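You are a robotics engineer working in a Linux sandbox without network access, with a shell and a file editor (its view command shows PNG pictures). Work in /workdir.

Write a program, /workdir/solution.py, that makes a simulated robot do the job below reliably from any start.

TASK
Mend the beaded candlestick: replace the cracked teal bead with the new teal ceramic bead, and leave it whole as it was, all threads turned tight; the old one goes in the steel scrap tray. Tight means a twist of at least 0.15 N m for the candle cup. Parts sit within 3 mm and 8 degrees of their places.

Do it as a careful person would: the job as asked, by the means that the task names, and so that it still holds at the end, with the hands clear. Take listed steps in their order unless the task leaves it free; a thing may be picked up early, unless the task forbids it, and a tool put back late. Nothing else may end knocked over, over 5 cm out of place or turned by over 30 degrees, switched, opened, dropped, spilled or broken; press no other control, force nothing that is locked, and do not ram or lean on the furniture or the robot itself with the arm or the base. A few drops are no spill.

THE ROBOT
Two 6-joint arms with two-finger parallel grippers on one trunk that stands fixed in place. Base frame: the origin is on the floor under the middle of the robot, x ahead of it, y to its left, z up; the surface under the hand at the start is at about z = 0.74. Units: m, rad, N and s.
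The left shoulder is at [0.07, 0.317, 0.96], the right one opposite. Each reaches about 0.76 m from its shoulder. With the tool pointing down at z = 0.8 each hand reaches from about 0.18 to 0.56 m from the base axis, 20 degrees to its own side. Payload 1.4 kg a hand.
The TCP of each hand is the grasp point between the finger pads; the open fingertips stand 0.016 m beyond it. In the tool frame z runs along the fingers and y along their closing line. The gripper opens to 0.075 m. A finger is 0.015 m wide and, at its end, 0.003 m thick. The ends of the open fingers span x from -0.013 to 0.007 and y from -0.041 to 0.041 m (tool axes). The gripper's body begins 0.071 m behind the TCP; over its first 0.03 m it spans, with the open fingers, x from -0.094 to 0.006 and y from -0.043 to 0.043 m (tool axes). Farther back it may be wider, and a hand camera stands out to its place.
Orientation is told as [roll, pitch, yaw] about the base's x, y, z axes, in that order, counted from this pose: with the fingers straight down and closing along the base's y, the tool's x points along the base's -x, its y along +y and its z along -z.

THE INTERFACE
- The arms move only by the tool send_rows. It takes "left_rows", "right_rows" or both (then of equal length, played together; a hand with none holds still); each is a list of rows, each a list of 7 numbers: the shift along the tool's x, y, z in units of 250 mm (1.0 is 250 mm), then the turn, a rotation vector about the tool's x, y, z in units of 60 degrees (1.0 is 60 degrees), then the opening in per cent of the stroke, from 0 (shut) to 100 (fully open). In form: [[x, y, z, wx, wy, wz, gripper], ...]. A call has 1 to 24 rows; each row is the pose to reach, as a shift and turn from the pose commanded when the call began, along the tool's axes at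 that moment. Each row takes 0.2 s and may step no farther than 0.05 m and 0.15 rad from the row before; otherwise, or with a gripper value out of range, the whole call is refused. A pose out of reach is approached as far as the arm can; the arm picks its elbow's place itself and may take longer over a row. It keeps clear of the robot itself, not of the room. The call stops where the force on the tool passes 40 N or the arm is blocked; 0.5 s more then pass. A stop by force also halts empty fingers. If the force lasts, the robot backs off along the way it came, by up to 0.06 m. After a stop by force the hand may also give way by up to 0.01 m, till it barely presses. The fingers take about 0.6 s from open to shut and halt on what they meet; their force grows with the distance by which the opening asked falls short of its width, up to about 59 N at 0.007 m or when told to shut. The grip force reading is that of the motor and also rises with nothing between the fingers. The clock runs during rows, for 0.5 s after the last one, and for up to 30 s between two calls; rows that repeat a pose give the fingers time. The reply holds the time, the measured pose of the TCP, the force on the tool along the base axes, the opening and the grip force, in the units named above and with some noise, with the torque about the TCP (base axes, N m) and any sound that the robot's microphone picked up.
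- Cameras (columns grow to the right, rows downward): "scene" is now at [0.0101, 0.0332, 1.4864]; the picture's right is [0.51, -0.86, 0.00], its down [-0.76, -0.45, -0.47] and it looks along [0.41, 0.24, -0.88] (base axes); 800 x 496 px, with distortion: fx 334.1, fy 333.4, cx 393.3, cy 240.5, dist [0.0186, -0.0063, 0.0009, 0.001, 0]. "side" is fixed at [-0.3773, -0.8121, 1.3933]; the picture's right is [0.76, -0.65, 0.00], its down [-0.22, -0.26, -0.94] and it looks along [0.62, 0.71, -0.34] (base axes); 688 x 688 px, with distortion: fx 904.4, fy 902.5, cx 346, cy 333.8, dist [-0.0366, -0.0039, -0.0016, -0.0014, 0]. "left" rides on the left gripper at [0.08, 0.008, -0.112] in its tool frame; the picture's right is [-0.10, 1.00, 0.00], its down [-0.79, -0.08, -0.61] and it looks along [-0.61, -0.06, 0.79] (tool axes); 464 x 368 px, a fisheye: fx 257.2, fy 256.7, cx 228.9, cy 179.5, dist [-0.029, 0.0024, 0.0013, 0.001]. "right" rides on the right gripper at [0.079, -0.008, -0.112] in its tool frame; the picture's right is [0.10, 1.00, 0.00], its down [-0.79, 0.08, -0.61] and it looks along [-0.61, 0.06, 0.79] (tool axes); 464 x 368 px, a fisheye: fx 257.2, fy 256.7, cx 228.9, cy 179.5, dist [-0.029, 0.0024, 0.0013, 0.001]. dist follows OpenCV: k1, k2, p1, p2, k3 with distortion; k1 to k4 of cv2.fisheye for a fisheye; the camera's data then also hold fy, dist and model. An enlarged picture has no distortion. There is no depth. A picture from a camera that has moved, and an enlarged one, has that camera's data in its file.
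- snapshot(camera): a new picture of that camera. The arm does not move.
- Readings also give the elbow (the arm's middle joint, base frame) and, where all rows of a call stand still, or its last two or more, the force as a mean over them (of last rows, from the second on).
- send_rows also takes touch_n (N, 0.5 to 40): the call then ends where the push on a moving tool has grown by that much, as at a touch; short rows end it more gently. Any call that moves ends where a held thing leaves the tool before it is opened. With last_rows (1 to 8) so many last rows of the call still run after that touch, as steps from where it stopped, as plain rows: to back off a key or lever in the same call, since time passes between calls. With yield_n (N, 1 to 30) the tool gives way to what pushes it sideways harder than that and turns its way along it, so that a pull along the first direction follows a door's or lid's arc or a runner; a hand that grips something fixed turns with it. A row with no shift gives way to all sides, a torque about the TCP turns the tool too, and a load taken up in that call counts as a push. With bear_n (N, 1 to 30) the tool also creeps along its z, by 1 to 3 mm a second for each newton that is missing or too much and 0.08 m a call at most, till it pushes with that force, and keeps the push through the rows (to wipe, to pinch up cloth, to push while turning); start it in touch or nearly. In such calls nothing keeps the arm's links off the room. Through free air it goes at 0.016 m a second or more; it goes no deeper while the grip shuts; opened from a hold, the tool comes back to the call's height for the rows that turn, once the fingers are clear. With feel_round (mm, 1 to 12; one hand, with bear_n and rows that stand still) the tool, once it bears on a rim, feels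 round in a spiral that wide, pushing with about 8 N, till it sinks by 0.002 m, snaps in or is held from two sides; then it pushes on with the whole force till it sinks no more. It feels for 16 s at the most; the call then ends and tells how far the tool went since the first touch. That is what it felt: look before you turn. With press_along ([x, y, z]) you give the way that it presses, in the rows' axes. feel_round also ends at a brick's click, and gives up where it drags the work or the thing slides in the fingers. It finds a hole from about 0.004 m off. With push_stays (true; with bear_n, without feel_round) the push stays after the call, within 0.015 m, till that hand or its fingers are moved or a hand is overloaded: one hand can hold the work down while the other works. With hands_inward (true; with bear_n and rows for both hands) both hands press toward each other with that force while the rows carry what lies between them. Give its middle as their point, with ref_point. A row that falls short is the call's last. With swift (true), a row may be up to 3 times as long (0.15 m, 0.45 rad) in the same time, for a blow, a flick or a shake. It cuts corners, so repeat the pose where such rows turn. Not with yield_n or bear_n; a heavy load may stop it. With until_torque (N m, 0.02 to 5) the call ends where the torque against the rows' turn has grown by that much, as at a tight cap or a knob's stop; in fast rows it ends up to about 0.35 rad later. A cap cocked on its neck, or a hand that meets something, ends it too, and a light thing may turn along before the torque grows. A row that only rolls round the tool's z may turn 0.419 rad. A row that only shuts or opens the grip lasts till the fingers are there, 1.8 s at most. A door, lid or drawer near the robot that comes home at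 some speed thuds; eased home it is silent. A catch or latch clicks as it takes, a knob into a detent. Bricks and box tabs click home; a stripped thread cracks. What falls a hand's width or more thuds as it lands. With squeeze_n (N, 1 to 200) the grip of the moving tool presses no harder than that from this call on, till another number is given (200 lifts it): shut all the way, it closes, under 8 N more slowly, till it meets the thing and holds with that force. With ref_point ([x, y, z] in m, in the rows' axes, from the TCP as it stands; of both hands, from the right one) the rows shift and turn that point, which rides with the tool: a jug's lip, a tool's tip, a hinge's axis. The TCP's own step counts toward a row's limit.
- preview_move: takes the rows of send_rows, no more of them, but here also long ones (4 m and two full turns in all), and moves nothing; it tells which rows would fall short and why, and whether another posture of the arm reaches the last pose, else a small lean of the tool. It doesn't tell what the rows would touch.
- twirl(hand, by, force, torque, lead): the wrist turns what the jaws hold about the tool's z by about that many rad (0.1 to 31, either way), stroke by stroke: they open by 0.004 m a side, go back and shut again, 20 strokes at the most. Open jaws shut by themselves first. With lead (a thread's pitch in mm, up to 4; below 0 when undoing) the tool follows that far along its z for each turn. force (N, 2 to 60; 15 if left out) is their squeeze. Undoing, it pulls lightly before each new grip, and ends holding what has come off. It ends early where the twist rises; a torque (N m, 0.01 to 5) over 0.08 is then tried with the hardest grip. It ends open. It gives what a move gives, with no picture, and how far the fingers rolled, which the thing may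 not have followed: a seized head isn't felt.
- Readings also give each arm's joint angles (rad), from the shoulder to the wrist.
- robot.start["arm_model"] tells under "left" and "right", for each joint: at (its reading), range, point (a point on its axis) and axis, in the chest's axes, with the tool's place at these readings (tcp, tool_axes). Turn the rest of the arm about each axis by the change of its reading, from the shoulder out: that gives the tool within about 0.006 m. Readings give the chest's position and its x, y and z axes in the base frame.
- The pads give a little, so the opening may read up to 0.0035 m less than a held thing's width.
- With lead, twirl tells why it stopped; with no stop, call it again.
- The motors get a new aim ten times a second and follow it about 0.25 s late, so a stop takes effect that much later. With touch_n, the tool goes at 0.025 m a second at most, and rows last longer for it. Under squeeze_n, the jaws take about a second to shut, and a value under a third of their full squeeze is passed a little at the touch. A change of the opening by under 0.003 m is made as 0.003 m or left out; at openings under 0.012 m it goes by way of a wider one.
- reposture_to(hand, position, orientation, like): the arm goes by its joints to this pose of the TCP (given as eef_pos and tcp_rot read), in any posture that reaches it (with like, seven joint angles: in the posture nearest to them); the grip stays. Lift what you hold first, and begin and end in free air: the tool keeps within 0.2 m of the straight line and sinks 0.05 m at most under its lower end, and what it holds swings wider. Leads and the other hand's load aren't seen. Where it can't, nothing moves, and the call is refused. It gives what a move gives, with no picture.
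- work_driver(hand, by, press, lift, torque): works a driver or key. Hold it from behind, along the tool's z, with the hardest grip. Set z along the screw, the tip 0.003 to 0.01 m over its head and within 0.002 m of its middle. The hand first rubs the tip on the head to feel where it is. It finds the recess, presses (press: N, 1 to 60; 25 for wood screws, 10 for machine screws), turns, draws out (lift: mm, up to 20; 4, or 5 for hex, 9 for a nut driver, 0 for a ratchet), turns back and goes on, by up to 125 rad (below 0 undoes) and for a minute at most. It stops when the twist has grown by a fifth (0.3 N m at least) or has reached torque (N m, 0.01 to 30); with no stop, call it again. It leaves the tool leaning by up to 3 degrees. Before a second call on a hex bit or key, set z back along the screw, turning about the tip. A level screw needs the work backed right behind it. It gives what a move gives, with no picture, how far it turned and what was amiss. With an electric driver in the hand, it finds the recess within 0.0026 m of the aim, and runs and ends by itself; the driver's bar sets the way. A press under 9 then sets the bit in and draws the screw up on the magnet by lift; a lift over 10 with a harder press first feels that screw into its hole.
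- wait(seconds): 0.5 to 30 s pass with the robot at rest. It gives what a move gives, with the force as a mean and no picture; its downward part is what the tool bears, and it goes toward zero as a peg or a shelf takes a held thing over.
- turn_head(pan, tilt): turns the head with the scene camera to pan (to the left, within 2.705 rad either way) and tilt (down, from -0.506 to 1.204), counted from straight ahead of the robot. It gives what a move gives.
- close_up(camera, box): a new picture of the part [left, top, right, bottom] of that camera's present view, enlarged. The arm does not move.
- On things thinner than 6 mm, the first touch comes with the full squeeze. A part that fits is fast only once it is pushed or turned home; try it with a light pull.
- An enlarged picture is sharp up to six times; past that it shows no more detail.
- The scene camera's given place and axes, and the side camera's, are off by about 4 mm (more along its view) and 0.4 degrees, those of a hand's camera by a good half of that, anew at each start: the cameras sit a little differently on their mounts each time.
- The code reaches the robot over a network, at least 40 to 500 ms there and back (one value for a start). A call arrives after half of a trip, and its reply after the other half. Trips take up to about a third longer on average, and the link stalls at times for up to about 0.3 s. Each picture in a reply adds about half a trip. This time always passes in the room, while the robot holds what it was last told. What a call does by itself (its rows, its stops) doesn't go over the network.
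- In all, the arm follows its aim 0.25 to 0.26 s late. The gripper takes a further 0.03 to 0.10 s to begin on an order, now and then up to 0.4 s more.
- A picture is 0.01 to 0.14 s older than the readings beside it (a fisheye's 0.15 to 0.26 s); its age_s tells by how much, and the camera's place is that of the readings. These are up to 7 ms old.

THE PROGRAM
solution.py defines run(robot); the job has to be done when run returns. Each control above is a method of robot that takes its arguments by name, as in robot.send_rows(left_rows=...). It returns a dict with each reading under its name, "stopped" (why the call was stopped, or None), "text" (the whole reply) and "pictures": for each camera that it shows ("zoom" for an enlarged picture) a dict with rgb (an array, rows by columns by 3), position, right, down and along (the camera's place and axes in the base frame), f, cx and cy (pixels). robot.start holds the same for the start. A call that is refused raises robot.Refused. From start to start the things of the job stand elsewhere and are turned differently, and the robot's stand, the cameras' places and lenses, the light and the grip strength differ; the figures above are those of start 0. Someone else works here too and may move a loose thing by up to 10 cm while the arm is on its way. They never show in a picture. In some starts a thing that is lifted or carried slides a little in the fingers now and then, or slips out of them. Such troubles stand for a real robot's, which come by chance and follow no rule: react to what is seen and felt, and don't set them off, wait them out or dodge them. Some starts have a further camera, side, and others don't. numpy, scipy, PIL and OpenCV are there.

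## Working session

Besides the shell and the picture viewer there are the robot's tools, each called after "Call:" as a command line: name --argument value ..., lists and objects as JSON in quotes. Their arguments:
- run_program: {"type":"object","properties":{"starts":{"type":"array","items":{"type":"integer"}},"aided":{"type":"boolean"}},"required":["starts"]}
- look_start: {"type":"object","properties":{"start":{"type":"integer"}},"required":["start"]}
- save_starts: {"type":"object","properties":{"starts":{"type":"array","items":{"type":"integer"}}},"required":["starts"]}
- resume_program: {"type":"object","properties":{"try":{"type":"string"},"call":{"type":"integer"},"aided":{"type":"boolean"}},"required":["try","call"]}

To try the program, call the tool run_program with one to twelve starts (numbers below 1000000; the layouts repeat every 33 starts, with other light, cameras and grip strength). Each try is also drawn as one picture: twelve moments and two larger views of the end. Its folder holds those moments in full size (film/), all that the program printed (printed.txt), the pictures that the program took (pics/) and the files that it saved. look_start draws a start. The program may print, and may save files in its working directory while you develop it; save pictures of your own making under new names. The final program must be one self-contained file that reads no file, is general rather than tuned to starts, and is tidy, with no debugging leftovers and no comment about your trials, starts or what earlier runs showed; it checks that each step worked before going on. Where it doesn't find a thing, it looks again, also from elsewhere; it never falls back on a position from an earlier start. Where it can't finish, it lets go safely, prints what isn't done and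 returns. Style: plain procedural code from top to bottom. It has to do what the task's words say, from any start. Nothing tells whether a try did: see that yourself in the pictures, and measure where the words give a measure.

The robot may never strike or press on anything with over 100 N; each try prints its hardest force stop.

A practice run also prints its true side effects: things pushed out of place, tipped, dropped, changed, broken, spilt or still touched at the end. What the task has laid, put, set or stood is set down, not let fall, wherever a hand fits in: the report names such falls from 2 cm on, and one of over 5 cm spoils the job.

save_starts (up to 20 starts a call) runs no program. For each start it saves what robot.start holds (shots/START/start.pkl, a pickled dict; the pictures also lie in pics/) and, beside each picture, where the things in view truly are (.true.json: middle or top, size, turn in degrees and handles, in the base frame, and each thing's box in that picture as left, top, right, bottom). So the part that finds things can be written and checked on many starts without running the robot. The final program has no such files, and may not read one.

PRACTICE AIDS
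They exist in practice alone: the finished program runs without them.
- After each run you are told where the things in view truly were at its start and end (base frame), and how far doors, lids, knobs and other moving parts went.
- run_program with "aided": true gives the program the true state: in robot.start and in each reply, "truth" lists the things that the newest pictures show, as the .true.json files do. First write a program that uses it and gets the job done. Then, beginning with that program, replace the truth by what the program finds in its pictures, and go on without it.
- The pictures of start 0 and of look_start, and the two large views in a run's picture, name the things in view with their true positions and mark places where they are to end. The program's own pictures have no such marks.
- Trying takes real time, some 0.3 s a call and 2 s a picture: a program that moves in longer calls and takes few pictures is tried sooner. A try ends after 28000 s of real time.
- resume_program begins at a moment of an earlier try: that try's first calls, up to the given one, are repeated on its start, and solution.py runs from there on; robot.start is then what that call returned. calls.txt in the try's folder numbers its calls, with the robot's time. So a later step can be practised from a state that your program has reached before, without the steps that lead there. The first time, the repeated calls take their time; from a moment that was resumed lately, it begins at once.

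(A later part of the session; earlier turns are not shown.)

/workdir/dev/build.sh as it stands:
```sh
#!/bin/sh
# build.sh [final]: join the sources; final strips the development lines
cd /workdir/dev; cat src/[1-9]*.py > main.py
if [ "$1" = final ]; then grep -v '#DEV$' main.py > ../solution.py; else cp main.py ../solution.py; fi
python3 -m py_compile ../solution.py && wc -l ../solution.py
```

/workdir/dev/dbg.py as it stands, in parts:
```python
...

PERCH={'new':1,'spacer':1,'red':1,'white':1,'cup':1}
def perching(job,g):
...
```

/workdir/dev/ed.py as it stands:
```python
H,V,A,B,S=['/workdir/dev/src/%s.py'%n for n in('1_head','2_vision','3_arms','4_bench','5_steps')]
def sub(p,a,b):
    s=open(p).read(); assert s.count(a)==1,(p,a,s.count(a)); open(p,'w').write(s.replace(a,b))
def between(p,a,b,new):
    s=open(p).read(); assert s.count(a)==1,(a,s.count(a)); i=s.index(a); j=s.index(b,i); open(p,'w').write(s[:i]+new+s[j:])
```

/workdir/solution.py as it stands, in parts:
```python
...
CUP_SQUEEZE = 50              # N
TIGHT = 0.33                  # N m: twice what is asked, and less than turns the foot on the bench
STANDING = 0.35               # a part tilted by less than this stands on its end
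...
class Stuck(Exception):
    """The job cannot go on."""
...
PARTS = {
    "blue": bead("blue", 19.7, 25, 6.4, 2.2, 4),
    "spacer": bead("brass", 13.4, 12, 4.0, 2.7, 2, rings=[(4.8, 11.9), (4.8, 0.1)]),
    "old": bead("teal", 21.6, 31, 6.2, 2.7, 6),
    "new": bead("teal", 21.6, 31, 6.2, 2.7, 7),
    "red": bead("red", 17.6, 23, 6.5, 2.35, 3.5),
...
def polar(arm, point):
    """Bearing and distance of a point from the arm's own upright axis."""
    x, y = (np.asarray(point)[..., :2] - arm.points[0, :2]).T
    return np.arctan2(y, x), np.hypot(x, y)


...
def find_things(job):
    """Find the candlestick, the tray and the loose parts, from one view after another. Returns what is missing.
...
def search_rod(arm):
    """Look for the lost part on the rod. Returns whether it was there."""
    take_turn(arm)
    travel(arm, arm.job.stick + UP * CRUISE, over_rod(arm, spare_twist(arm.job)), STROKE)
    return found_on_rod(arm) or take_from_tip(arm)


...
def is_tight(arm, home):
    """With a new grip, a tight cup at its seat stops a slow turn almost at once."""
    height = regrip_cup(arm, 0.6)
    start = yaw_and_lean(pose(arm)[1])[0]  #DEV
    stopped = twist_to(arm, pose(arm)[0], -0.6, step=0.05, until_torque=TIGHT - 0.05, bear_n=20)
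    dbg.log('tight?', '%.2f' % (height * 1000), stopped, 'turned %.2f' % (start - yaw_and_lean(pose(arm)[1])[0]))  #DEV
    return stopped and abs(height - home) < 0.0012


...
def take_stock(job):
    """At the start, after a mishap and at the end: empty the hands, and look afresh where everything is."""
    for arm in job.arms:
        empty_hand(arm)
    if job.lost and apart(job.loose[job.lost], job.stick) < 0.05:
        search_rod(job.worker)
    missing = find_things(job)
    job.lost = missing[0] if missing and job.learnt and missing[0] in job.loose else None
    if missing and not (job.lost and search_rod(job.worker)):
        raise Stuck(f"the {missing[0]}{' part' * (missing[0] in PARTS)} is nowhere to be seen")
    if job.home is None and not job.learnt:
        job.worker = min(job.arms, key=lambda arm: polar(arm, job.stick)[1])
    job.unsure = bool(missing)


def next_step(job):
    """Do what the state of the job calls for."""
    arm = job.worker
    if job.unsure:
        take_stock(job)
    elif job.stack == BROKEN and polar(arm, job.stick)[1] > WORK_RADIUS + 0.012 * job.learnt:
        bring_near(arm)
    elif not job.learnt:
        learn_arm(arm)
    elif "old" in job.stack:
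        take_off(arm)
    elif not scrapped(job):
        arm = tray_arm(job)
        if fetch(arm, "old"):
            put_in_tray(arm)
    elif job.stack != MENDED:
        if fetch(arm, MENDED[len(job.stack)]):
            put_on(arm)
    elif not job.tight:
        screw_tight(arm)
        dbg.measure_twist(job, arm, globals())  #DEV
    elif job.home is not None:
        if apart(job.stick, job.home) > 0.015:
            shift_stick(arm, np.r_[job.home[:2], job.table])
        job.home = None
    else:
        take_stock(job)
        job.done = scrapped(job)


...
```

```bash
cd /workdir; awk '/screw 8 /{f=1} f{print}' runs/040_start9/log.txt | grep -av 'rests\|   is ' | cut -c1-330 | head -100
```

```text
unscrew 8 147.24 True
    #85 t181 l p[346.   50.7 919. ] e[-0.6 -0.3 -0.1] a0.0 y62 F[ 1 -1  1] Tz-0.05 g28.3/55 {'until_torque': 0.08}  
    #86 t183 l p[345.8  50.6 919.1] e[-0.2 -0.1  0.1] a0.1 y62 F[0 0 0] Tz-0.02 g47.5/0   
    #87 t184 l p[346.4  51.3 922. ] e[-0.3  0.5 -0.9] a0.1 y62 F[0 0 0] Tz0.00 g47.5/0   
    #88 t187 l p[347.3  51.2 923.1] e[0.6 0.5 0.2] a0.1 y-144 F[1 0 0] Tz0.05 g47.5/0 {'swift': True}  
      TRUE candle cup [0.343 0.035 0.906] tilt 0 yaw -170.0
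   stick [346.1  50.5 738.8] 0.63
   top cup [  0.33   0.16 147.82] expected 147.2
    #90 t188 l p[347.1  50.4 920.7] e[ 0.7 -0.3  1. ] a0.0 y-144 F[-2  2 -1] Tz0.04 g47.5/0   
    #91 t190 l p[347.1  50.6 921.1] e[-0.   0.2  0.4] a0.1 y-144 F[ 1 -1  1] Tz0.00 g28.6/55 {'squeeze_n': 50}  
unscrew 9 147.82 True
    #92 t198 l p[345.8  50.3 921.9] e[-1.3 -0.2  0.3] a0.2 y62 F[ 4 -4  1] Tz-0.05 g28.6/55 {'until_torque': 0.08}  
    #93 t199 l p[345.7  50.3 921.4] e[-0.1 -0.  -0.5] a0.2 y62 F[ 2 -1 -1] Tz-0.03 g47.6/0   
    #94 t200 l p[346.1  50.  922.5] e[ 0.  -0.5 -1.1] a0.1 y62 F[0 0 0] Tz-0.01 g47.6/0   
    #95 t203 l p[346.4  51.1 924.7] e[0.3 0.6 1.1] a0.3 y-144 F[ 4 -4  2] Tz0.05 g47.6/0 {'swift': True}  
      TRUE candle cup [0.343 0.035 0.907] tilt 0 yaw 36.0
   stick [346.2  50.1 738.9] 0.63
   top cup [  0.38   0.32 148.5 ] expected 147.8
    #97 t205 l p[347.2  50.8 920.7] e[0.6 0.3 0.3] a0.1 y-144 F[ 3 -4  1] Tz0.04 g47.6/0   
    #98 t206 l p[346.8  50.6 920.7] e[-0.4 -0.2 -0. ] a0.2 y-144 F[0 0 0] Tz-0.02 g28.6/55 {'squeeze_n': 50}  
unscrew 10 148.50 True
    #99 t212 l p[345.9  50.6 921.2] e[-0.9  0.  -0.1] a0.1 y62 F[ 3 -3  2] Tz-0.01 g28.6/55 {'until_torque': 0.08}  
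    #100 t213 l p[346.4  51.9 922.9] e[ 0.5  1.3 -5.3] a0.7 y62 F[ -3   1 -12] Tz-0.02 g28.6/55   
    #101 t215 l p[345.9  52.6 921.2] e[-0.9 -0.6  5.3] a0.4 y62 F[ 3 -1  1] Tz0.03 g28.6/55   
    #102 t216 l p[347.3  51.1 922. ] e[ 1.4 -1.5  0.9] a0.4 y62 F[-1  2 -1] Tz0.01 g47.6/0   
    #103 t217 l p[346.5  50.  922.8] e[ 0.2 -0.1 -1.6] a0.1 y62 F[-2  1  0] Tz-0.02 g47.6/0   
    #104 t220 l p[345.8  49.9 925.2] e[-0.4 -0.3  0.8] a0.3 y-144 F[ 3 -2  2] Tz0.01 g47.6/0 {'swift': True}  
      TRUE candle cup [0.344 0.038 0.908] tilt 0 yaw -118.0
   stick [347.5  53.6 738.9] 0.65
   top cup [  0.07   0.13 148.94] expected 148.5
    #106 t222 l p[347.3  54.1 920.8] e[-0.3  0.3 -0. ] a0.1 y-144 F[ 0 -1  1] Tz0.02 g47.6/0   
    #107 t223 l p[347.7  54.4 921.2] e[0.4 0.3 0.3] a0.1 y-144 F[-1  0  0] Tz-0.01 g28.5/55 {'squeeze_n': 50}  
    #108 t224 l p[345.1  52.3 923.3] e[-2.6 -2.  -4.9] a0.9 y-144 F[ 3 -3 -7] Tz0.01 g28.5/55   
   held cup [ 1.1 -0.6 35.5] was [-0.5  0.5 33.3] tilt [-0.6 -1.1]
   stick [343.9  52.6 741.1] 0.59
   over [ 1.3  0.8 -7.3]
    #110 t227 l p[343.   52.3 921.3] e[0.5 2.  5. ] a0.5 y-144 F[ 0 -2  2] Tz-0.04 g28.5/55   
unscrew 11 148.94 True
    #111 t234 l p[343.   53.3 921.5] e[ 0.   1.1 -0.4] a0.1 y62 F[ 3 -3  1] Tz-0.03 g28.5/55 {'until_torque': 0.08}  
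    #112 t236 l p[345.2  52.4 927.9] e[ 2.2 -0.9 -0.6] a0.4 y62 F[-1  0 -2] Tz-0.02 g28.5/55   
      TRUE candle cup [0.342 0.035 0.914] tilt 1 yaw 87.0
   held cup [ 1.7 -0.1 34.1] was [ 1.1 -0.6 35.5] tilt [-0.1  0.2]
   stick [341.8  52.5 738.3] 0.61
   over [ 2.9 -1.8  1.5]
    #114 t238 l p[345.1  51.7 942.4] e[-0.1 -0.7 -1.3] a0.1 y62 F[ 0 -1 -1] Tz-0.02 g28.5/55   
== set cup left [315. 170. 739.] [0.33 0.  ]
    #115 t241 l p[314.3 170.8 833.9] e[-0.7  0.8  2.2] a0.4 y19 F[-2  1 -1] Tz0.03 g28.5/54   
      TRUE candle cup [0.309 0.154 0.821] tilt 0 yaw 45.0
   held cup [ 1.9 -0.1 33.7] was [ 1.7 -0.1 34.1] tilt [-0.1 -0.4]
    #117 t244 l p[318.2 170.1 780.6] e[ 1.5 -0.5  0.2] a0.4 y19 F[-1  1  0] Tz-0.04 g28.5/55   
    #118 t245 l p[317.  171.3 771.9] e[0.2 0.7 0.4] a0.2 y19 F[ 1  0 -2] Tz0.02 g28.5/55   
    #119 t246 l p[316.2 171.6 771.2] e[-0.8  0.2 -0.7] a0.1 y19 F[ 2 -1  0] Tz0.00 g41.5/0   
    #120 t248 l p[316.1 169.9 822.9] e[-0.6 -0.7  0.5] a0.2 y19 F[ 1  0 -2] Tz0.00 g41.5/0   
== take off white
    #121 t252 l p[341.2  53.8 929.8] e[-0.6  1.3  1.5] a0.3 y-41 F[0 0 1] Tz0.01 g46.5/0   
      TRUE candle cup [0.311 0.155 0.759] tilt 0 yaw 44.0
   stick [341.6  52.9 738.7] 0.67
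   top white [ -0.32   0.04 125.79] expected 125.0
    #123 t254 l p[341.1  52.8 892.9] e[-0.2 -0.2 -0.7] a0.4 y-42 F[-4  4 -1] Tz0.04 g46.5/0   
   stick [340.7  52.  739.3] 0.66
   top white [  0.36   0.12 124.73] expected 125.0
    #125 t256 l p[341.4  52.6 882.7] e[0.4 0.4 0.4] a0.2 y-41 F[ 2 -1  0] Tz0.00 g46.5/0   
    #126 t258 l p[341.9  52.8 881.8] e[ 0.5  0.2 -1. ] a0.2 y-41 F[0 0 0] Tz-0.02 g27.0/33 {'squeeze_n': 40}  
    #127 t260 l p[341.7  51.9 943. ] e[-0.3 -0.9 -0.7] a0.1 y-41 F[-2  3 -1] Tz-0.03 g27.0/33   
== set white left [315. -55. 739.] [-2.5  0. ]
    #128 t265 l p[316.3 -56.1 838.8] e[ 1.3 -1.1  2.1] a0.1 y-143 F[ 0 -1  1] Tz0.00 g27.0/33   
    #129 t266 l p[315.2 -54.3 815.6] e[ 0.2  0.7 -1.1] a0.1 y-143 F[0 0 1] Tz0.01 g27.0/33   
      TRUE white ceramic bead [ 0.311 -0.07   0.808] tilt 0 yaw -114.0
   held white [-0.2 -0.  17.3] was [ 0.3 -1.1 17.5] tilt [-0.7  0.5]
    #131 t269 l p[313.7 -55.4 764.6] e[-1.5 -0.4  0.5] a0.0 y-143 F[0 0 1] Tz0.00 g27.0/33   
    #132 t270 l p[315.  -54.2 756.6] e[-0.2  0.8  1.5] a0.0 y-143 F[-2  1  4] Tz-0.02 g27.0/33   
    #133 t272 l p[313.4 -52.2 756.6] e[-1.6  2.   0.1] a0.7 y-143 F[-3  3  6] Tz-0.05 g39.9/0   
    #134 t273 l p[316.7 -56.9 801.9] e[ 1.5 -1.9 -4.2] a0.7 y-143 F[-1  0 -2] Tz0.01 g40.0/0   
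== take off red
    #135 t279 l p[341.8  52.6 930.7] e[1.2 0.6 1.4] a0.2 y-42 F[ 1 -3  1] Tz-0.02 g53.0/0   
      TRUE white ceramic bead [ 0.311 -0.07   0.749] tilt 0 yaw -114.0
   stick [341.9  53.1 739.1] 0.66
   top red [  0.22  -0.01 101.36] expected 102.0
    #137 t281 l p[341.3  53.7 874.2] e[-0.8  0.7  2.1] a0.0 y-42 F[ 2 -2  0] Tz-0.02 g53.0/0   
   stick [342.3  52.5 739.2] 0.64
   top red [ -0.     0.12 102.06] expected 102.0
    #139 t283 l p[342.5  52.4 860.2] e[ 0.3 -0.3 -0. ] a0.3 y-41 F[0 0 1] Tz0.00 g53.0/0   
    #140 t285 l p[341.7  51.9 859.3] e[-0.8 -0.5 -0.9] a0.2 y-41 F[ 0 -1  0] Tz-0.03 g33.9/33 {'squeeze_n': 40}  
    #141 t287 l p[342.4  52.1 941. ] e[ 0.8  0.2 -2.7] a0.0 y-41 F[-2  0 -3] Tz-0.01 g33.9/34   
== set red left [360. 260. 739.] [-0.13  0.  ]
    #142 t292 l p[361.6 258.4 819.1] e[ 1.6 -1.6  1.4] a0.2 y-8 F[0 1 0] Tz0.04 g33.9/33   
      TRUE red melon bead [0.358 0.242 0.815] tilt 1 yaw 22.0
   held red [-0.4 -0.1 17.4] was [ 0.1  1.  18.1] tilt [-0.7  0.1]
    #144 t295 l p[359.2 259.6 765. ] e[-0.5 -0.5  0.9] a0.2 y-8 F[0 0 0] Tz-0.02 g33.9/33   
    #145 t296 l p[359.4 260.4 755.7] e[-0.3  0.3  0.5] a0.3 y-7 F[-2  0  2] Tz-0.02 g33.9/33   
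    #146 t298 l p[359.4 260.4 755.6] e[ 0.   0.  -0.1] a0.0 y-7 F[-2  0  2] Tz0.01 g46.9/0   
    #147 t299 l p[359.7 261.4 804. ] e[ 0.   1.3 -2.2] a0.3 y-7 F[ 1  0 -2] Tz0.02 g46.9/0   
== take off spacer
    #148 t302 l p[341.3  51.4 931.8] e[-0.9 -1.1  2.6] a0.4 y-41 F[-1  1  1] Tz0.00 g43.9/0   
      TRUE red melon bead [0.355 0.244 0.751] tilt 0 yaw 22.0
   stick [342.2  52.5 739.8] 0.64
   top spacer [-0.11  0.22 90.21] expected 90.0
    #150 t305 l p[341.9  53.  858.2] e[-0.3  0.2 -1. ] a0.1 y-41 F[0 1 3] Tz-0.05 g43.9/0   
   stick [342.1  52.3 738.9] 0.61
   top spacer [-0.23  0.49 91.21] expected 90.0
```

```bash
cd /workdir; awk '/^screw 9 /{f=1} f{print}' runs/040_start9/log.txt | grep -av 'rests\|   is ' | cut -c1-300 | head -80
```

```text
screw 9 144.64
    #522 t960 l p[341.5  49.8 916.2] e[-0.3  0.5  0.6] a0.1 y-145 F[0 2 2] Tz0.08 g28.1/56 {'until_torque': 0.15}  
    #523 t962 l p[341.1  50.  915.9] e[-0.4  0.2 -0.3] a0.1 y-145 F[0 0 1] Tz0.04 g47.1/0   
    #524 t962 l p[342.3  48.2 919.3] e[ 0.8 -1.8 -0.3] a0.2 y-145 F[-3  2  0] Tz0.02 g47.1/0   
    #525 t966 l p[341.4  51.5 918.3] e[-0.1  1.6 -1.3] a0.1 y61 F[-1  0  0] Tz-0.04 g47.1/0 {'swift': True}  
      TRUE candle cup [0.339 0.034 0.903] tilt 0 yaw 22.0
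   stick [342.2  50.2 738.1] 0.63
   top cup [ -0.    -0.28 144.06] expected 144.6
    #527 t968 l p[341.8  50.  915.7] e[-0.4  0.1  0.6] a0.1 y62 F[-3  1  0] Tz-0.03 g47.1/0   
    #528 t969 l p[342.4  50.4 916. ] e[0.6 0.4 0.3] a0.1 y62 F[-1  0  0] Tz-0.01 g28.2/55 {'squeeze_n': 50}  
screw 10 144.06
    #529 t975 l p[341.5  49.2 914.1] e[-0.9 -1.3 -1.4] a1.5 y-75 F[ 1 -1 19] Tz0.10 g28.2/54 {'until_torque': 0.33, 'bear_n': 20}  
    #530 t976 l p[342.1  49.  915.2] e[ 0.7 -0.2  1.1] a0.6 y-76 F[-4  2  4] Tz0.03 g28.1/55 {'bear_n': 1}  
    #531 t978 l p[342.3  49.4 912.4] e[ 0.2  0.4 -2.8] a0.6 y-76 F[-1  2 -1] Tz0.02 g47.1/0   
    #532 t979 l p[341.4  50.3 918.8] e[-0.8  0.1 -0.3] a0.2 y-76 F[ 4 -4  0] Tz-0.02 g47.1/0   
    #533 t981 l p[342.9  50.6 918.6] e[ 0.7  0.5 -0.5] a0.2 y62 F[ 3 -2  2] Tz-0.02 g47.1/0 {'swift': True}  
      TRUE candlestick foot [0.338 0.033 0.817] tilt 0 yaw -17.0
      TRUE blue ceramic bead [0.338 0.033 0.774] tilt 0 yaw -17.0
      TRUE brass spacer [0.338 0.033 0.793] tilt 0 yaw -17.0
      TRUE candle cup [0.338 0.033 0.902] tilt 0 yaw -118.0
   stick [341.2  49.  738.3] 0.64
   top cup [  0.05  -0.09 143.63] expected 144.1
    #535 t983 l p[341.2  49.9 915. ] e[-0.   1.   0.1] a0.2 y62 F[ 2 -1  1] Tz-0.01 g47.1/0   
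    #536 t985 l p[341.4  50.1 915.9] e[0.2 0.2 1. ] a0.1 y62 F[1 0 2] Tz0.01 g28.6/55 {'squeeze_n': 50}  
screw 11 143.63
    #537 t990 l p[341.   48.1 913.3] e[-0.4 -2.  -2.1] a1.5 y-76 F[ 3 -2 22] Tz0.07 g28.6/55 {'until_torque': 0.33, 'bear_n': 20}  
    #538 t992 l p[341.6  47.8 914.8] e[ 0.6 -0.3  1.5] a0.6 y-76 F[-2  2  2] Tz0.03 g28.6/55 {'bear_n': 1}  
    #539 t994 l p[340.7  49.2 912.2] e[-0.9  1.4 -2.6] a0.6 y-76 F[-4  4 -2] Tz0.00 g47.6/0   
    #540 t994 l p[340.4  49.2 917.9] e[-0.7  0.2 -1. ] a0.2 y-76 F[-2  1 -1] Tz-0.02 g47.6/0   
    #541 t997 l p[342.2  48.9 919.1] e[ 1.  -0.1  0.2] a0.2 y61 F[ 4 -3  1] Tz-0.03 g47.6/0 {'swift': True}  
      TRUE candle cup [0.338 0.033 0.902] tilt 0 yaw 104.0
   stick [340.2  48.1 738.3] 0.65
   top cup [  0.28  -0.02 143.32] expected 143.6
    #543 t999 l p[340.1  49.2 914.7] e[-0.4  1.2  0.1] a0.2 y61 F[-2  2  0] Tz-0.04 g47.6/0   
    #544 t1000 l p[340.8  48.7 915.5] e[ 0.7 -0.5  0.8] a0.0 y61 F[-1  1 -1] Tz0.03 g28.1/55 {'squeeze_n': 50}  
screw 12 143.32
    #545 t1010 l p[317.1  72.6 913.8] e[-23.7  23.9  -1.2] a7.0 y-74 F[-4  1 19] Tz0.20 g28.3/55 {'until_torque': 0.33, 'bear_n': 20}  
  TEXT ["left joints allow a turn about the tool's z of: [1.571, -2.618]"]
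!! MISHAP the hand fell short of its aim
    #546 t1010 l p[317.1  72.8 914.2] e[-0.   0.2 -1.7] a0.2 y-74 F[-5  1 15] Tz0.09 g28.2/55   
    #547 t1012 l p[333.3  70.4 911. ] e[16.2 -2.5 -3.2] a3.3 y-77 F[ 3  1 13] Tz-0.03 g74.7/0   
  TEXT ["left joints allow a turn about the tool's z of: [1.571, -2.618]"]
    #548 t1014 l p[339.8  53.2 937.4] e[  6.5 -17.1 -11.3] a5.4 y-76 F[ 0  2 -2] Tz-0.02 g75.0/0   
  TEXT ["left joints allow a turn about the tool's z of: [1.571, -2.618]"]
    #549 t1019 l p[171.5 527.1 996.8] e[0.1 0.4 0.2] a0.1 y-3 F[2 3 0] Tz0.03 g75.0/0   
    #550 t1020 l p[149.7 530.2 998.2] e[-0.4  0.1 -0.5] a0.2 y-0 F[0 0 0] Tz0.02 g75.0/0   
      TRUE candlestick foot [0.309 0.06  0.817] tilt 0 yaw -82.0
      TRUE blue ceramic bead [0.309 0.06  0.774] tilt 0 yaw -82.0
      TRUE brass spacer [0.309 0.06  0.793] tilt 0 yaw -83.0
      TRUE teal ceramic bead [0.309 0.06  0.814] tilt 0 yaw 65.0
      TRUE brass spacer hi [0.309 0.06  0.836] tilt 0 yaw -53.0
      TRUE red melon bead [0.309 0.06  0.853] tilt 0 yaw 84.0
      TRUE white ceramic bead [0.309 0.06  0.874] tilt 0 yaw 96.0
      TRUE candle cup [0.309 0.06  0.902] tilt 0 yaw -27.0
survey real 1084 cpu 51
spot stick [311.8  59.9 736.8] 0.65 0.67 4
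spot tray [ 489.8 -197.1  738.7] 90.0 1.00
spot old [ 496. -194.  739.] 1 [ 496.5 -193.5  739. ]
    #555 t1031 l p[309.6  59.7 950.5] e[-2.2 -0.2  1.8] a0.1 y59 F[ 1 -1  1] Tz-0.05 g75.0/0   
    #556 t1032 l p[311.4  58.7 948.2] e[-0.4 -1.3 -0.5] a0.2 y59 F[-2  2  0] Tz-0.01 g75.0/0   
   stick [313.1  78.5 734.2] 0.49
   top cup [ -0.95  -2.51 146.75] expected 143.3
    #558 t1034 l p[312.1  76.7 917.8] e[-0.   0.8 -0.1] a0.1 y62 F[ 2 -2  0] Tz0.01 g75.0/0   
   stick [312.4  76.4 737.8] 0.67
   top cup [  0.15  -0.48 143.28] expected 146.7
    #560 t1036 l p[313.4  75.9 914.9] e[0.9 0.  0.8] a0.0 y62 F[1 0 0] Tz0.04 g75.0/0   
    #561 t1037 l p[312.4  76.2 914.7] e[-1.   0.3 -0.2] a0.1 y62 F[0 0 1] Tz-0.02 g28.6/55 {'squeeze_n': 50}  
screw 1 143.28
    #562 t1039 l p[311.8  75.3 914.2] e[-0.7 -0.9  0.1] a1.3 y50 F[ 3 -1  5] Tz0.01 g28.7/55 {'until_torque': 0.33, 'bear_n': 20} stopped in row 3 (left hand): the torque grew by the amount asked; the commanded pose is now the measured one 
    #563 t1040 l p[311.   75.8 912.6] e[-0.8  0.6 -1.6] a0.4 y50 F[ 1 -2  0] Tz-0.02 g47.7/0   
    #564 t1041 l p[312.   75.9 918.1] e[-0.4 -0.5  0. ] a0.0 y51 F[ 1 -2 -1] Tz0.02 g47.7/0   
    #565 t1043 l p[313.9  77.1 918. ] e[ 1.5  0.8 -0.1] a0.2 y-7 F[-3  3 -1] Tz0.04 g47.7/0 {'swift': True}  
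      TRUE candle cup [0.309 0.06  0.902] tilt 0 yaw -38.0
   stick [310.8  75.8 738.3] 0.67
   top cup [  0.24  -0.17 142.84] expected 143.3
    #567 t1044 l p[310.6  75.5 914.2] e[-0.5 -0.2  0. ] a0.1 y-8 F[ 2 -1  0] Tz-0.03 g47.7/0   
    #568 t1046 l p[310.5  75.4 914.1] e[-0.1 -0.1 -0.1] a0.2 y-8 F[-2  2  1] Tz0.02 g28.6/55 {'squeeze_n': 50}  
    #569 t1047 l p[310.5  75.7 913.8] e[-0.   0.3 -0.3] a0.5 y-10 F[-2  2  0] Tz-0.06 g28.7/55 {'until_torque': 0.28, 'bear_n': 20} stopped in row 3 (left hand): the torque grew by the amount asked; the commanded pose is now the measured one 
tight? 142.84 True turned 0.04
    #570 t1048 l p[310.2  75.5 913. ] e[-0.2 -0.2 -0.7] a0.4 y-10 F[-2  1  0] Tz-0.03 g47.7/0   
```

```bash
cd /workdir; ls runs/040_start9; for d in runs/0[2-4]*; do [ -f $d/log.txt ] && python3 - "$d" <<'E'
import sys,re
d=sys.argv[1]; L=open(d+'/log.txt',errors='ignore').read().split('\n')
y=[float(l.split('yaw')[1]) for l in L if 'TRUE candlestick foot' in l]
st=[l for l in L if "'bear_n': 20" in l]
e=[max(abs(float(v)) for v in re.search(r'e\[([^\]]*)\]',l).group(1).replace('-',' -').split()[:2]) for l in st]
tq=set(re.search(r"until_torque': ([\d.]+)",l).group(1)[:4] for l in st if 'until' in l)
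if y and st: print(d[5:], 'dyaw %4.0f'%((y[-1]-y[0]+180)%360-180), 'maxe %.1f'%max(e), sorted(tq), len(st))
E
done 2>&1 | column -c 200
```

```text
calls.txt
film
film.png
fits.pkl
log.txt
map231.png
map285.png
map327.png
map4.png
map407.png
map457.png
map552.png
map589.png
pics
printed.txt
solution.pybash: column: command not found
```

```bash
cd /workdir; cat > dev/footyaw.py <<'E'
import sys,re,glob,os
out=[]
for d in sorted(glob.glob('runs/0[2-9]*')):
    if not os.path.exists(d+'/log.txt') or d<('runs/'+(sys.argv[1] if len(sys.argv)>1 else '020')): continue
    L=open(d+'/log.txt',errors='ignore').read().split('\n')
    y=[float(l.split('yaw')[1]) for l in L if 'TRUE candlestick foot' in l]
    st=[l for l in L if "'bear_n': 20" in l]
    e=[max(abs(float(v)) for v in re.search(r' e\[([^\]]*)\]',l).group(1).replace('-',' -').split()[:2]) for l in st]
    tq=set(re.search(r"until_torque': ([\d.]+)",l).group(1)[:4] for l in st if 'until' in l)
    if y and st: out.append('%s %+.0f e%.0f %s'%(d[5:].replace('start',''),(y[-1]-y[0]+180)%360-180,max(e),max(tq)))
print(' | '.join(out))
E
python3 dev/footyaw.py
```

```text
021_30 +0 e2 0.45 | 021_7 +4 e2 0.45 | 022_13 -1 e1 0.45 | 022_2 +0 e1 0.45 | 022_25 +2 e1 0.45 | 022_28 -2 e2 0.45 | 022_3 +13 e1 0.45 | 022_5 +1 e2 0.45 | 022_6 +0 e2 0.45 | 022_9 +0 e1 0.45 | 023_4 +0 e4 0.45 | 023_5 +2 e2 0.45 | 027_0 -1 e2 0.45 | 027_12 +0 e2 0.45 | 028_10 +6 e1 0.45 | 028_11 -1 e3 0.45 | 028_14 +0 e1 0.45 | 028_18 -9 e7 0.45 | 028_8 +2 e2 0.45 | 029_43 -1 e2 0.45 | 029_48 +1 e3 0.45 | 029_50 +1 e3 0.45 | 029_52 +0 e2 0.45 | 029_53 +3 e1 0.45 | 029_54 +1 e1 0.45 | 029_55 +0 e2 0.45 | 029_57 +3 e1 0.45 | 029_59 +0 e3 0.45 | 029_62 +0 e2 0.45 | 029_64 +0 e3 0.45 | 034_41 +1 e3 0.45 | 034_44 +1 e3 0.45 | 034_45 +0 e2 0.45 | 034_47 +0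 e2 0.45 | 034_49 +0 e1 0.45 | 034_52 +0 e2 0.45 | 034_65 -76 e35 0.45 | 034_934 -1 e2 0.45 | 034_942 +2 e1 0.45 | 034_957 -1 e2 0.45 | 034_958 +0 e2 0.45 | 034_978 +1 e2 0.45 | 035_1 -6 e4 0.8 | 035_2 -17 e5 0.8 | 035_45 -17 e7 0.8 | 035_47 -6 e5 0.8 | 035_49 +0 e4 0.8 | 035_52 -18 e9 0.8 | 035_65 -16 e9 0.65 | 035_958 +0 e3 0.8 | 040_0 +1 e2 0.33 | 040_2 +0 e1 0.33 | 040_9 -70 e24 0.33
```

```bash
cd /workdir; grep -a -E "bear_n': 20|TRUE candle cup|TRUE candlestick|UNDO" runs/035_start1/log.txt | cut -c1-200 | head -40; echo;  grep -a -E "bear_n': 20|TRUE candle cup|TRUE candlestick" runs/034_start65/log.txt | tail -16 | cut -c1-200
```

```text
      TRUE candlestick foot [0.382 0.231 0.817] tilt 0 yaw -13.0
      TRUE candle cup [0.382 0.231 0.902] tilt 0 yaw -13.0
      TRUE candle cup [0.382 0.231 0.902] tilt 0 yaw 43.0
    #28 t51 l p[386.4 223.5 915.3] e[-0.5 -0.4 -1. ] a1.0 y-40 F[-2  1  2] Tz-0.02 g28.7/47 {'until_torque': 0.15, 'bear_n': 20} stopped in row 17 (left hand): the torque grew by the amount asked; the
      TRUE candle cup [0.382 0.231 0.902] tilt 0 yaw -41.0
    #35 t61 l p[385.4 223.1 914. ] e[-1.1 -1.  -2.1] a0.3 y14 F[0 0 5] Tz-0.04 g28.4/45 {'until_torque': 0.25, 'bear_n': 20} stopped in row 7 (left hand): the torque grew by the amount asked; the comm
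      TRUE candle cup [0.382 0.231 0.902] tilt 0 yaw -62.0
    #42 t69 l p[385.4 222.6 916. ] e[-0.7 -1.  -0.3] a0.5 y28 F[2 1 3] Tz-0.10 g28.1/49 {'until_torque': 0.35, 'bear_n': 20} stopped in row 5 (left hand): the torque grew by the amount asked; the comm
      TRUE candle cup [0.382 0.231 0.902] tilt 0 yaw -77.0
    #49 t78 l p[383.8 223.  912.8] e[-2.3 -0.9 -3.1] a0.5 y11 F[ 2 -1  5] Tz-0.12 g28.4/45 {'until_torque': 0.45, 'bear_n': 20} stopped in row 8 (left hand): the torque grew by the amount asked; the c
      TRUE candle cup [0.382 0.231 0.902] tilt 0 yaw -92.0
    #56 t86 l p[386.  223.  915.9] e[-0.6 -1.1 -0.5] a0.3 y27 F[2 0 4] Tz-0.18 g28.1/47 {'until_torque': 0.55, 'bear_n': 20} stopped in row 5 (left hand): the torque grew by the amount asked; the comm
      TRUE candle cup [0.382 0.231 0.902] tilt 0 yaw -107.0
    #63 t95 l p[382.  222.2 915.8] e[-3.7 -0.9 -0.7] a0.3 y14 F[ 4 -1  5] Tz-0.06 g28.1/43 {'until_torque': 0.65, 'bear_n': 20} stopped in row 8 (left hand): the torque grew by the amount asked; the c
      TRUE candle cup [0.382 0.231 0.902] tilt 0 yaw -119.0
    #70 t105 l p[382.9 222.1 911.1] e[-3.8 -1.8 -5.5] a0.5 y-4 F[ 4 -2 21] Tz0.39 g28.4/48 {'until_torque': 0.8, 'bear_n': 20}  
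      TRUE candlestick foot [0.381 0.23  0.817] tilt 0 yaw -19.0
      TRUE candle cup [0.381 0.23  0.902] tilt 0 yaw -140.0

      TRUE candle cup [0.418 0.171 0.905] tilt 0 yaw 87.0
      TRUE candle cup [0.418 0.171 0.904] tilt 0 yaw -118.0
      TRUE candle cup [0.418 0.171 0.904] tilt 0 yaw 37.0
      TRUE candle cup [0.418 0.171 0.903] tilt 0 yaw -168.0
      TRUE candle cup [0.418 0.171 0.903] tilt 0 yaw -15.0
      TRUE candle cup [0.418 0.171 0.902] tilt 0 yaw 138.0
    #348 t728 l p[419.7 167.7 913.9] e[-0.5 -1.2 -2.4] a0.7 y-53 F[ 3 -1 21] Tz0.11 g28.6/50 {'until_torque': 0.45, 'bear_n': 20}  
      TRUE candle cup [0.418 0.171 0.902] tilt 0 yaw 0.0
    #356 t750 l p[385.4 188.6 914.2] e[-34.6  19.9  -1.9] a9.1 y-52 F[-4  0 21] Tz0.17 g28.3/50 {'until_torque': 0.45, 'bear_n': 20}  
      TRUE candlestick foot [0.378 0.195 0.817] tilt 0 yaw -143.0
      TRUE candle cup [0.378 0.195 0.902] tilt 0 yaw -125.0
    #372 t781 l p[377.2 188.5 912.2] e[-2.1 -2.1 -1.7] a0.8 y63 F[4 0 3] Tz-0.21 g28.3/47 {'until_torque': 0.45, 'bear_n': 20} stopped in row 6 (left hand): the torque grew by the amount asked; the co
      TRUE candle cup [0.377 0.194 0.902] tilt 0 yaw -132.0
    #379 t792 l p[376.8 190.6 913.5] e[-0.7 -0.3 -1.9] a0.7 y2 F[ 2 -1  4] Tz-0.07 g28.3/48 {'until_torque': 0.4, 'bear_n': 20} stopped in row 7 (left hand): the torque grew by the amount asked; the c
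      TRUE candlestick foot [0.444 0.121 0.817] tilt 0 yaw -140.0
      TRUE candle cup [0.444 0.121 0.902] tilt 0 yaw -133.0
```

```bash
cd /workdir; for d in runs/035_*; do python3 - $d <<'E'
import sys,re
L=open(sys.argv[1]+'/log.txt',errors='ignore').read().split('\n')
foot=cup=None; out=[]; last=None
for l in L:
    if 'TRUE candlestick foot' in l: foot=float(l.split('yaw')[1])
    if "'bear_n': 20" in l: last=re.search(r"until_torque': ([\d.]+)",l).group(1)+('' if 'stopped' in l else '!')
    if 'TRUE candle cup' in l and last: out.append('%s:%.0f'%(last,(foot-float(l.split('yaw')[1]))%360)); last=None
print(sys.argv[1],' '.join(out))
E
done
```

```text
runs/035_start1 0.15:28 0.25:49 0.35:64 0.45:79 0.55:94 0.65:106 0.8!:121
runs/035_start2 0.15:28 0.25:49 0.35:63 0.45:78 0.55:94 0.65:106 0.8!:123
runs/035_start45 0.15:33 0.25:47 0.35:63 0.45:77 0.55:92 0.65:106 0.8!:121
runs/035_start47 0.15:30 0.25:45 0.35:66 0.45:77 0.55:93 0.65:114 0.8!:119
runs/035_start49 0.15:26 0.25:49 0.35:65 0.45:81 0.55:94 0.65:108 0.8!:117
runs/035_start52 0.15:34 0.25:47 0.35:63 0.45:77 0.55:94 0.65:103 0.8:121
runs/035_start65 0.15:27 0.25:53 0.35:64 0.45:79 0.55:95 0.65:109
runs/035_start958 0.15:26 0.25:47 0.35:66 0.45:79 0.55:91 0.65:105 0.8!:123
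```

```bash
cd /workdir; python3 - <<'E'
import sys; sys.path.insert(0,'dev')
from ed import *
sub(H,'TIGHT = 0.33                  # N m: twice what is asked, and less than turns the foot on the bench','TIGHT = 0.25                  # N m: well over what is asked, and less than turns the foot on the bench')
sub(S,'until_torque=TIGHT - 0.05, bear_n=20)','until_torque=0.85 * TIGHT, bear_n=20)')
between(S,'    missing = find_things(job)\n','\n\ndef next_step','''    missing = find_things(job)
    job.lost = missing[0] if missing and missing[0] in PARTS and job.learnt else None
    if not missing:
        job.unsure = False
    elif not (job.lost and search_rod(job.worker)):
        raise Stuck(f"the {missing[0]}{' part' if missing[0] in PARTS else ''} is nowhere to be seen")
    if job.home is None and not job.learnt:
        job.worker = min(job.arms, key=lambda arm: polar(arm, job.stick)[1])
''')
sub('dev/dbg.py',"PERCH={'new':1,'spacer':1,'red':1,'white':1,'cup':1}","PERCH={}")
E
sh dev/build.sh; sed -n '/^def take_stock/,/^def give_up/p' solution.py
```

```text
1660 ../solution.py
def take_stock(job):
    """At the start, after a mishap and at the end: empty the hands, and look afresh where everything is."""
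    for arm in job.arms:
        empty_hand(arm)
    if job.lost and apart(job.loose[job.lost], job.stick) < 0.05:
        search_rod(job.worker)
    missing = find_things(job)
    job.lost = missing[0] if missing and missing[0] in PARTS and job.learnt else None
    if not missing:
        job.unsure = False
    elif not (job.lost and search_rod(job.worker)):
        raise Stuck(f"the {missing[0]}{' part' if missing[0] in PARTS else ''} is nowhere to be seen")
    if job.home is None and not job.learnt:
        job.worker = min(job.arms, key=lambda arm: polar(arm, job.stick)[1])


def next_step(job):
    """Do what the state of the job calls for."""
    arm = job.worker
    if job.unsure:
        take_stock(job)
    elif job.stack == BROKEN and polar(arm, job.stick)[1] > WORK_RADIUS + 0.012 * job.learnt:
        bring_near(arm)
    elif not job.learnt:
        learn_arm(arm)
    elif "old" in job.stack:
        take_off(arm)
    elif not scrapped(job):
        arm = tray_arm(job)
        if fetch(arm, "old"):
            put_in_tray(arm)
    elif job.stack != MENDED:
        if fetch(arm, MENDED[len(job.stack)]):
            put_on(arm)
    elif not job.tight:
        screw_tight(arm)
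        dbg.measure_twist(job, arm, globals())  #DEV
    elif job.home is not None:
        if apart(job.stick, job.home) > 0.015:
            shift_stick(arm, np.r_[job.home[:2], job.table])
        job.home = None
    else:
        take_stock(job)
        job.done = scrapped(job)


def give_up(job, reason):
```

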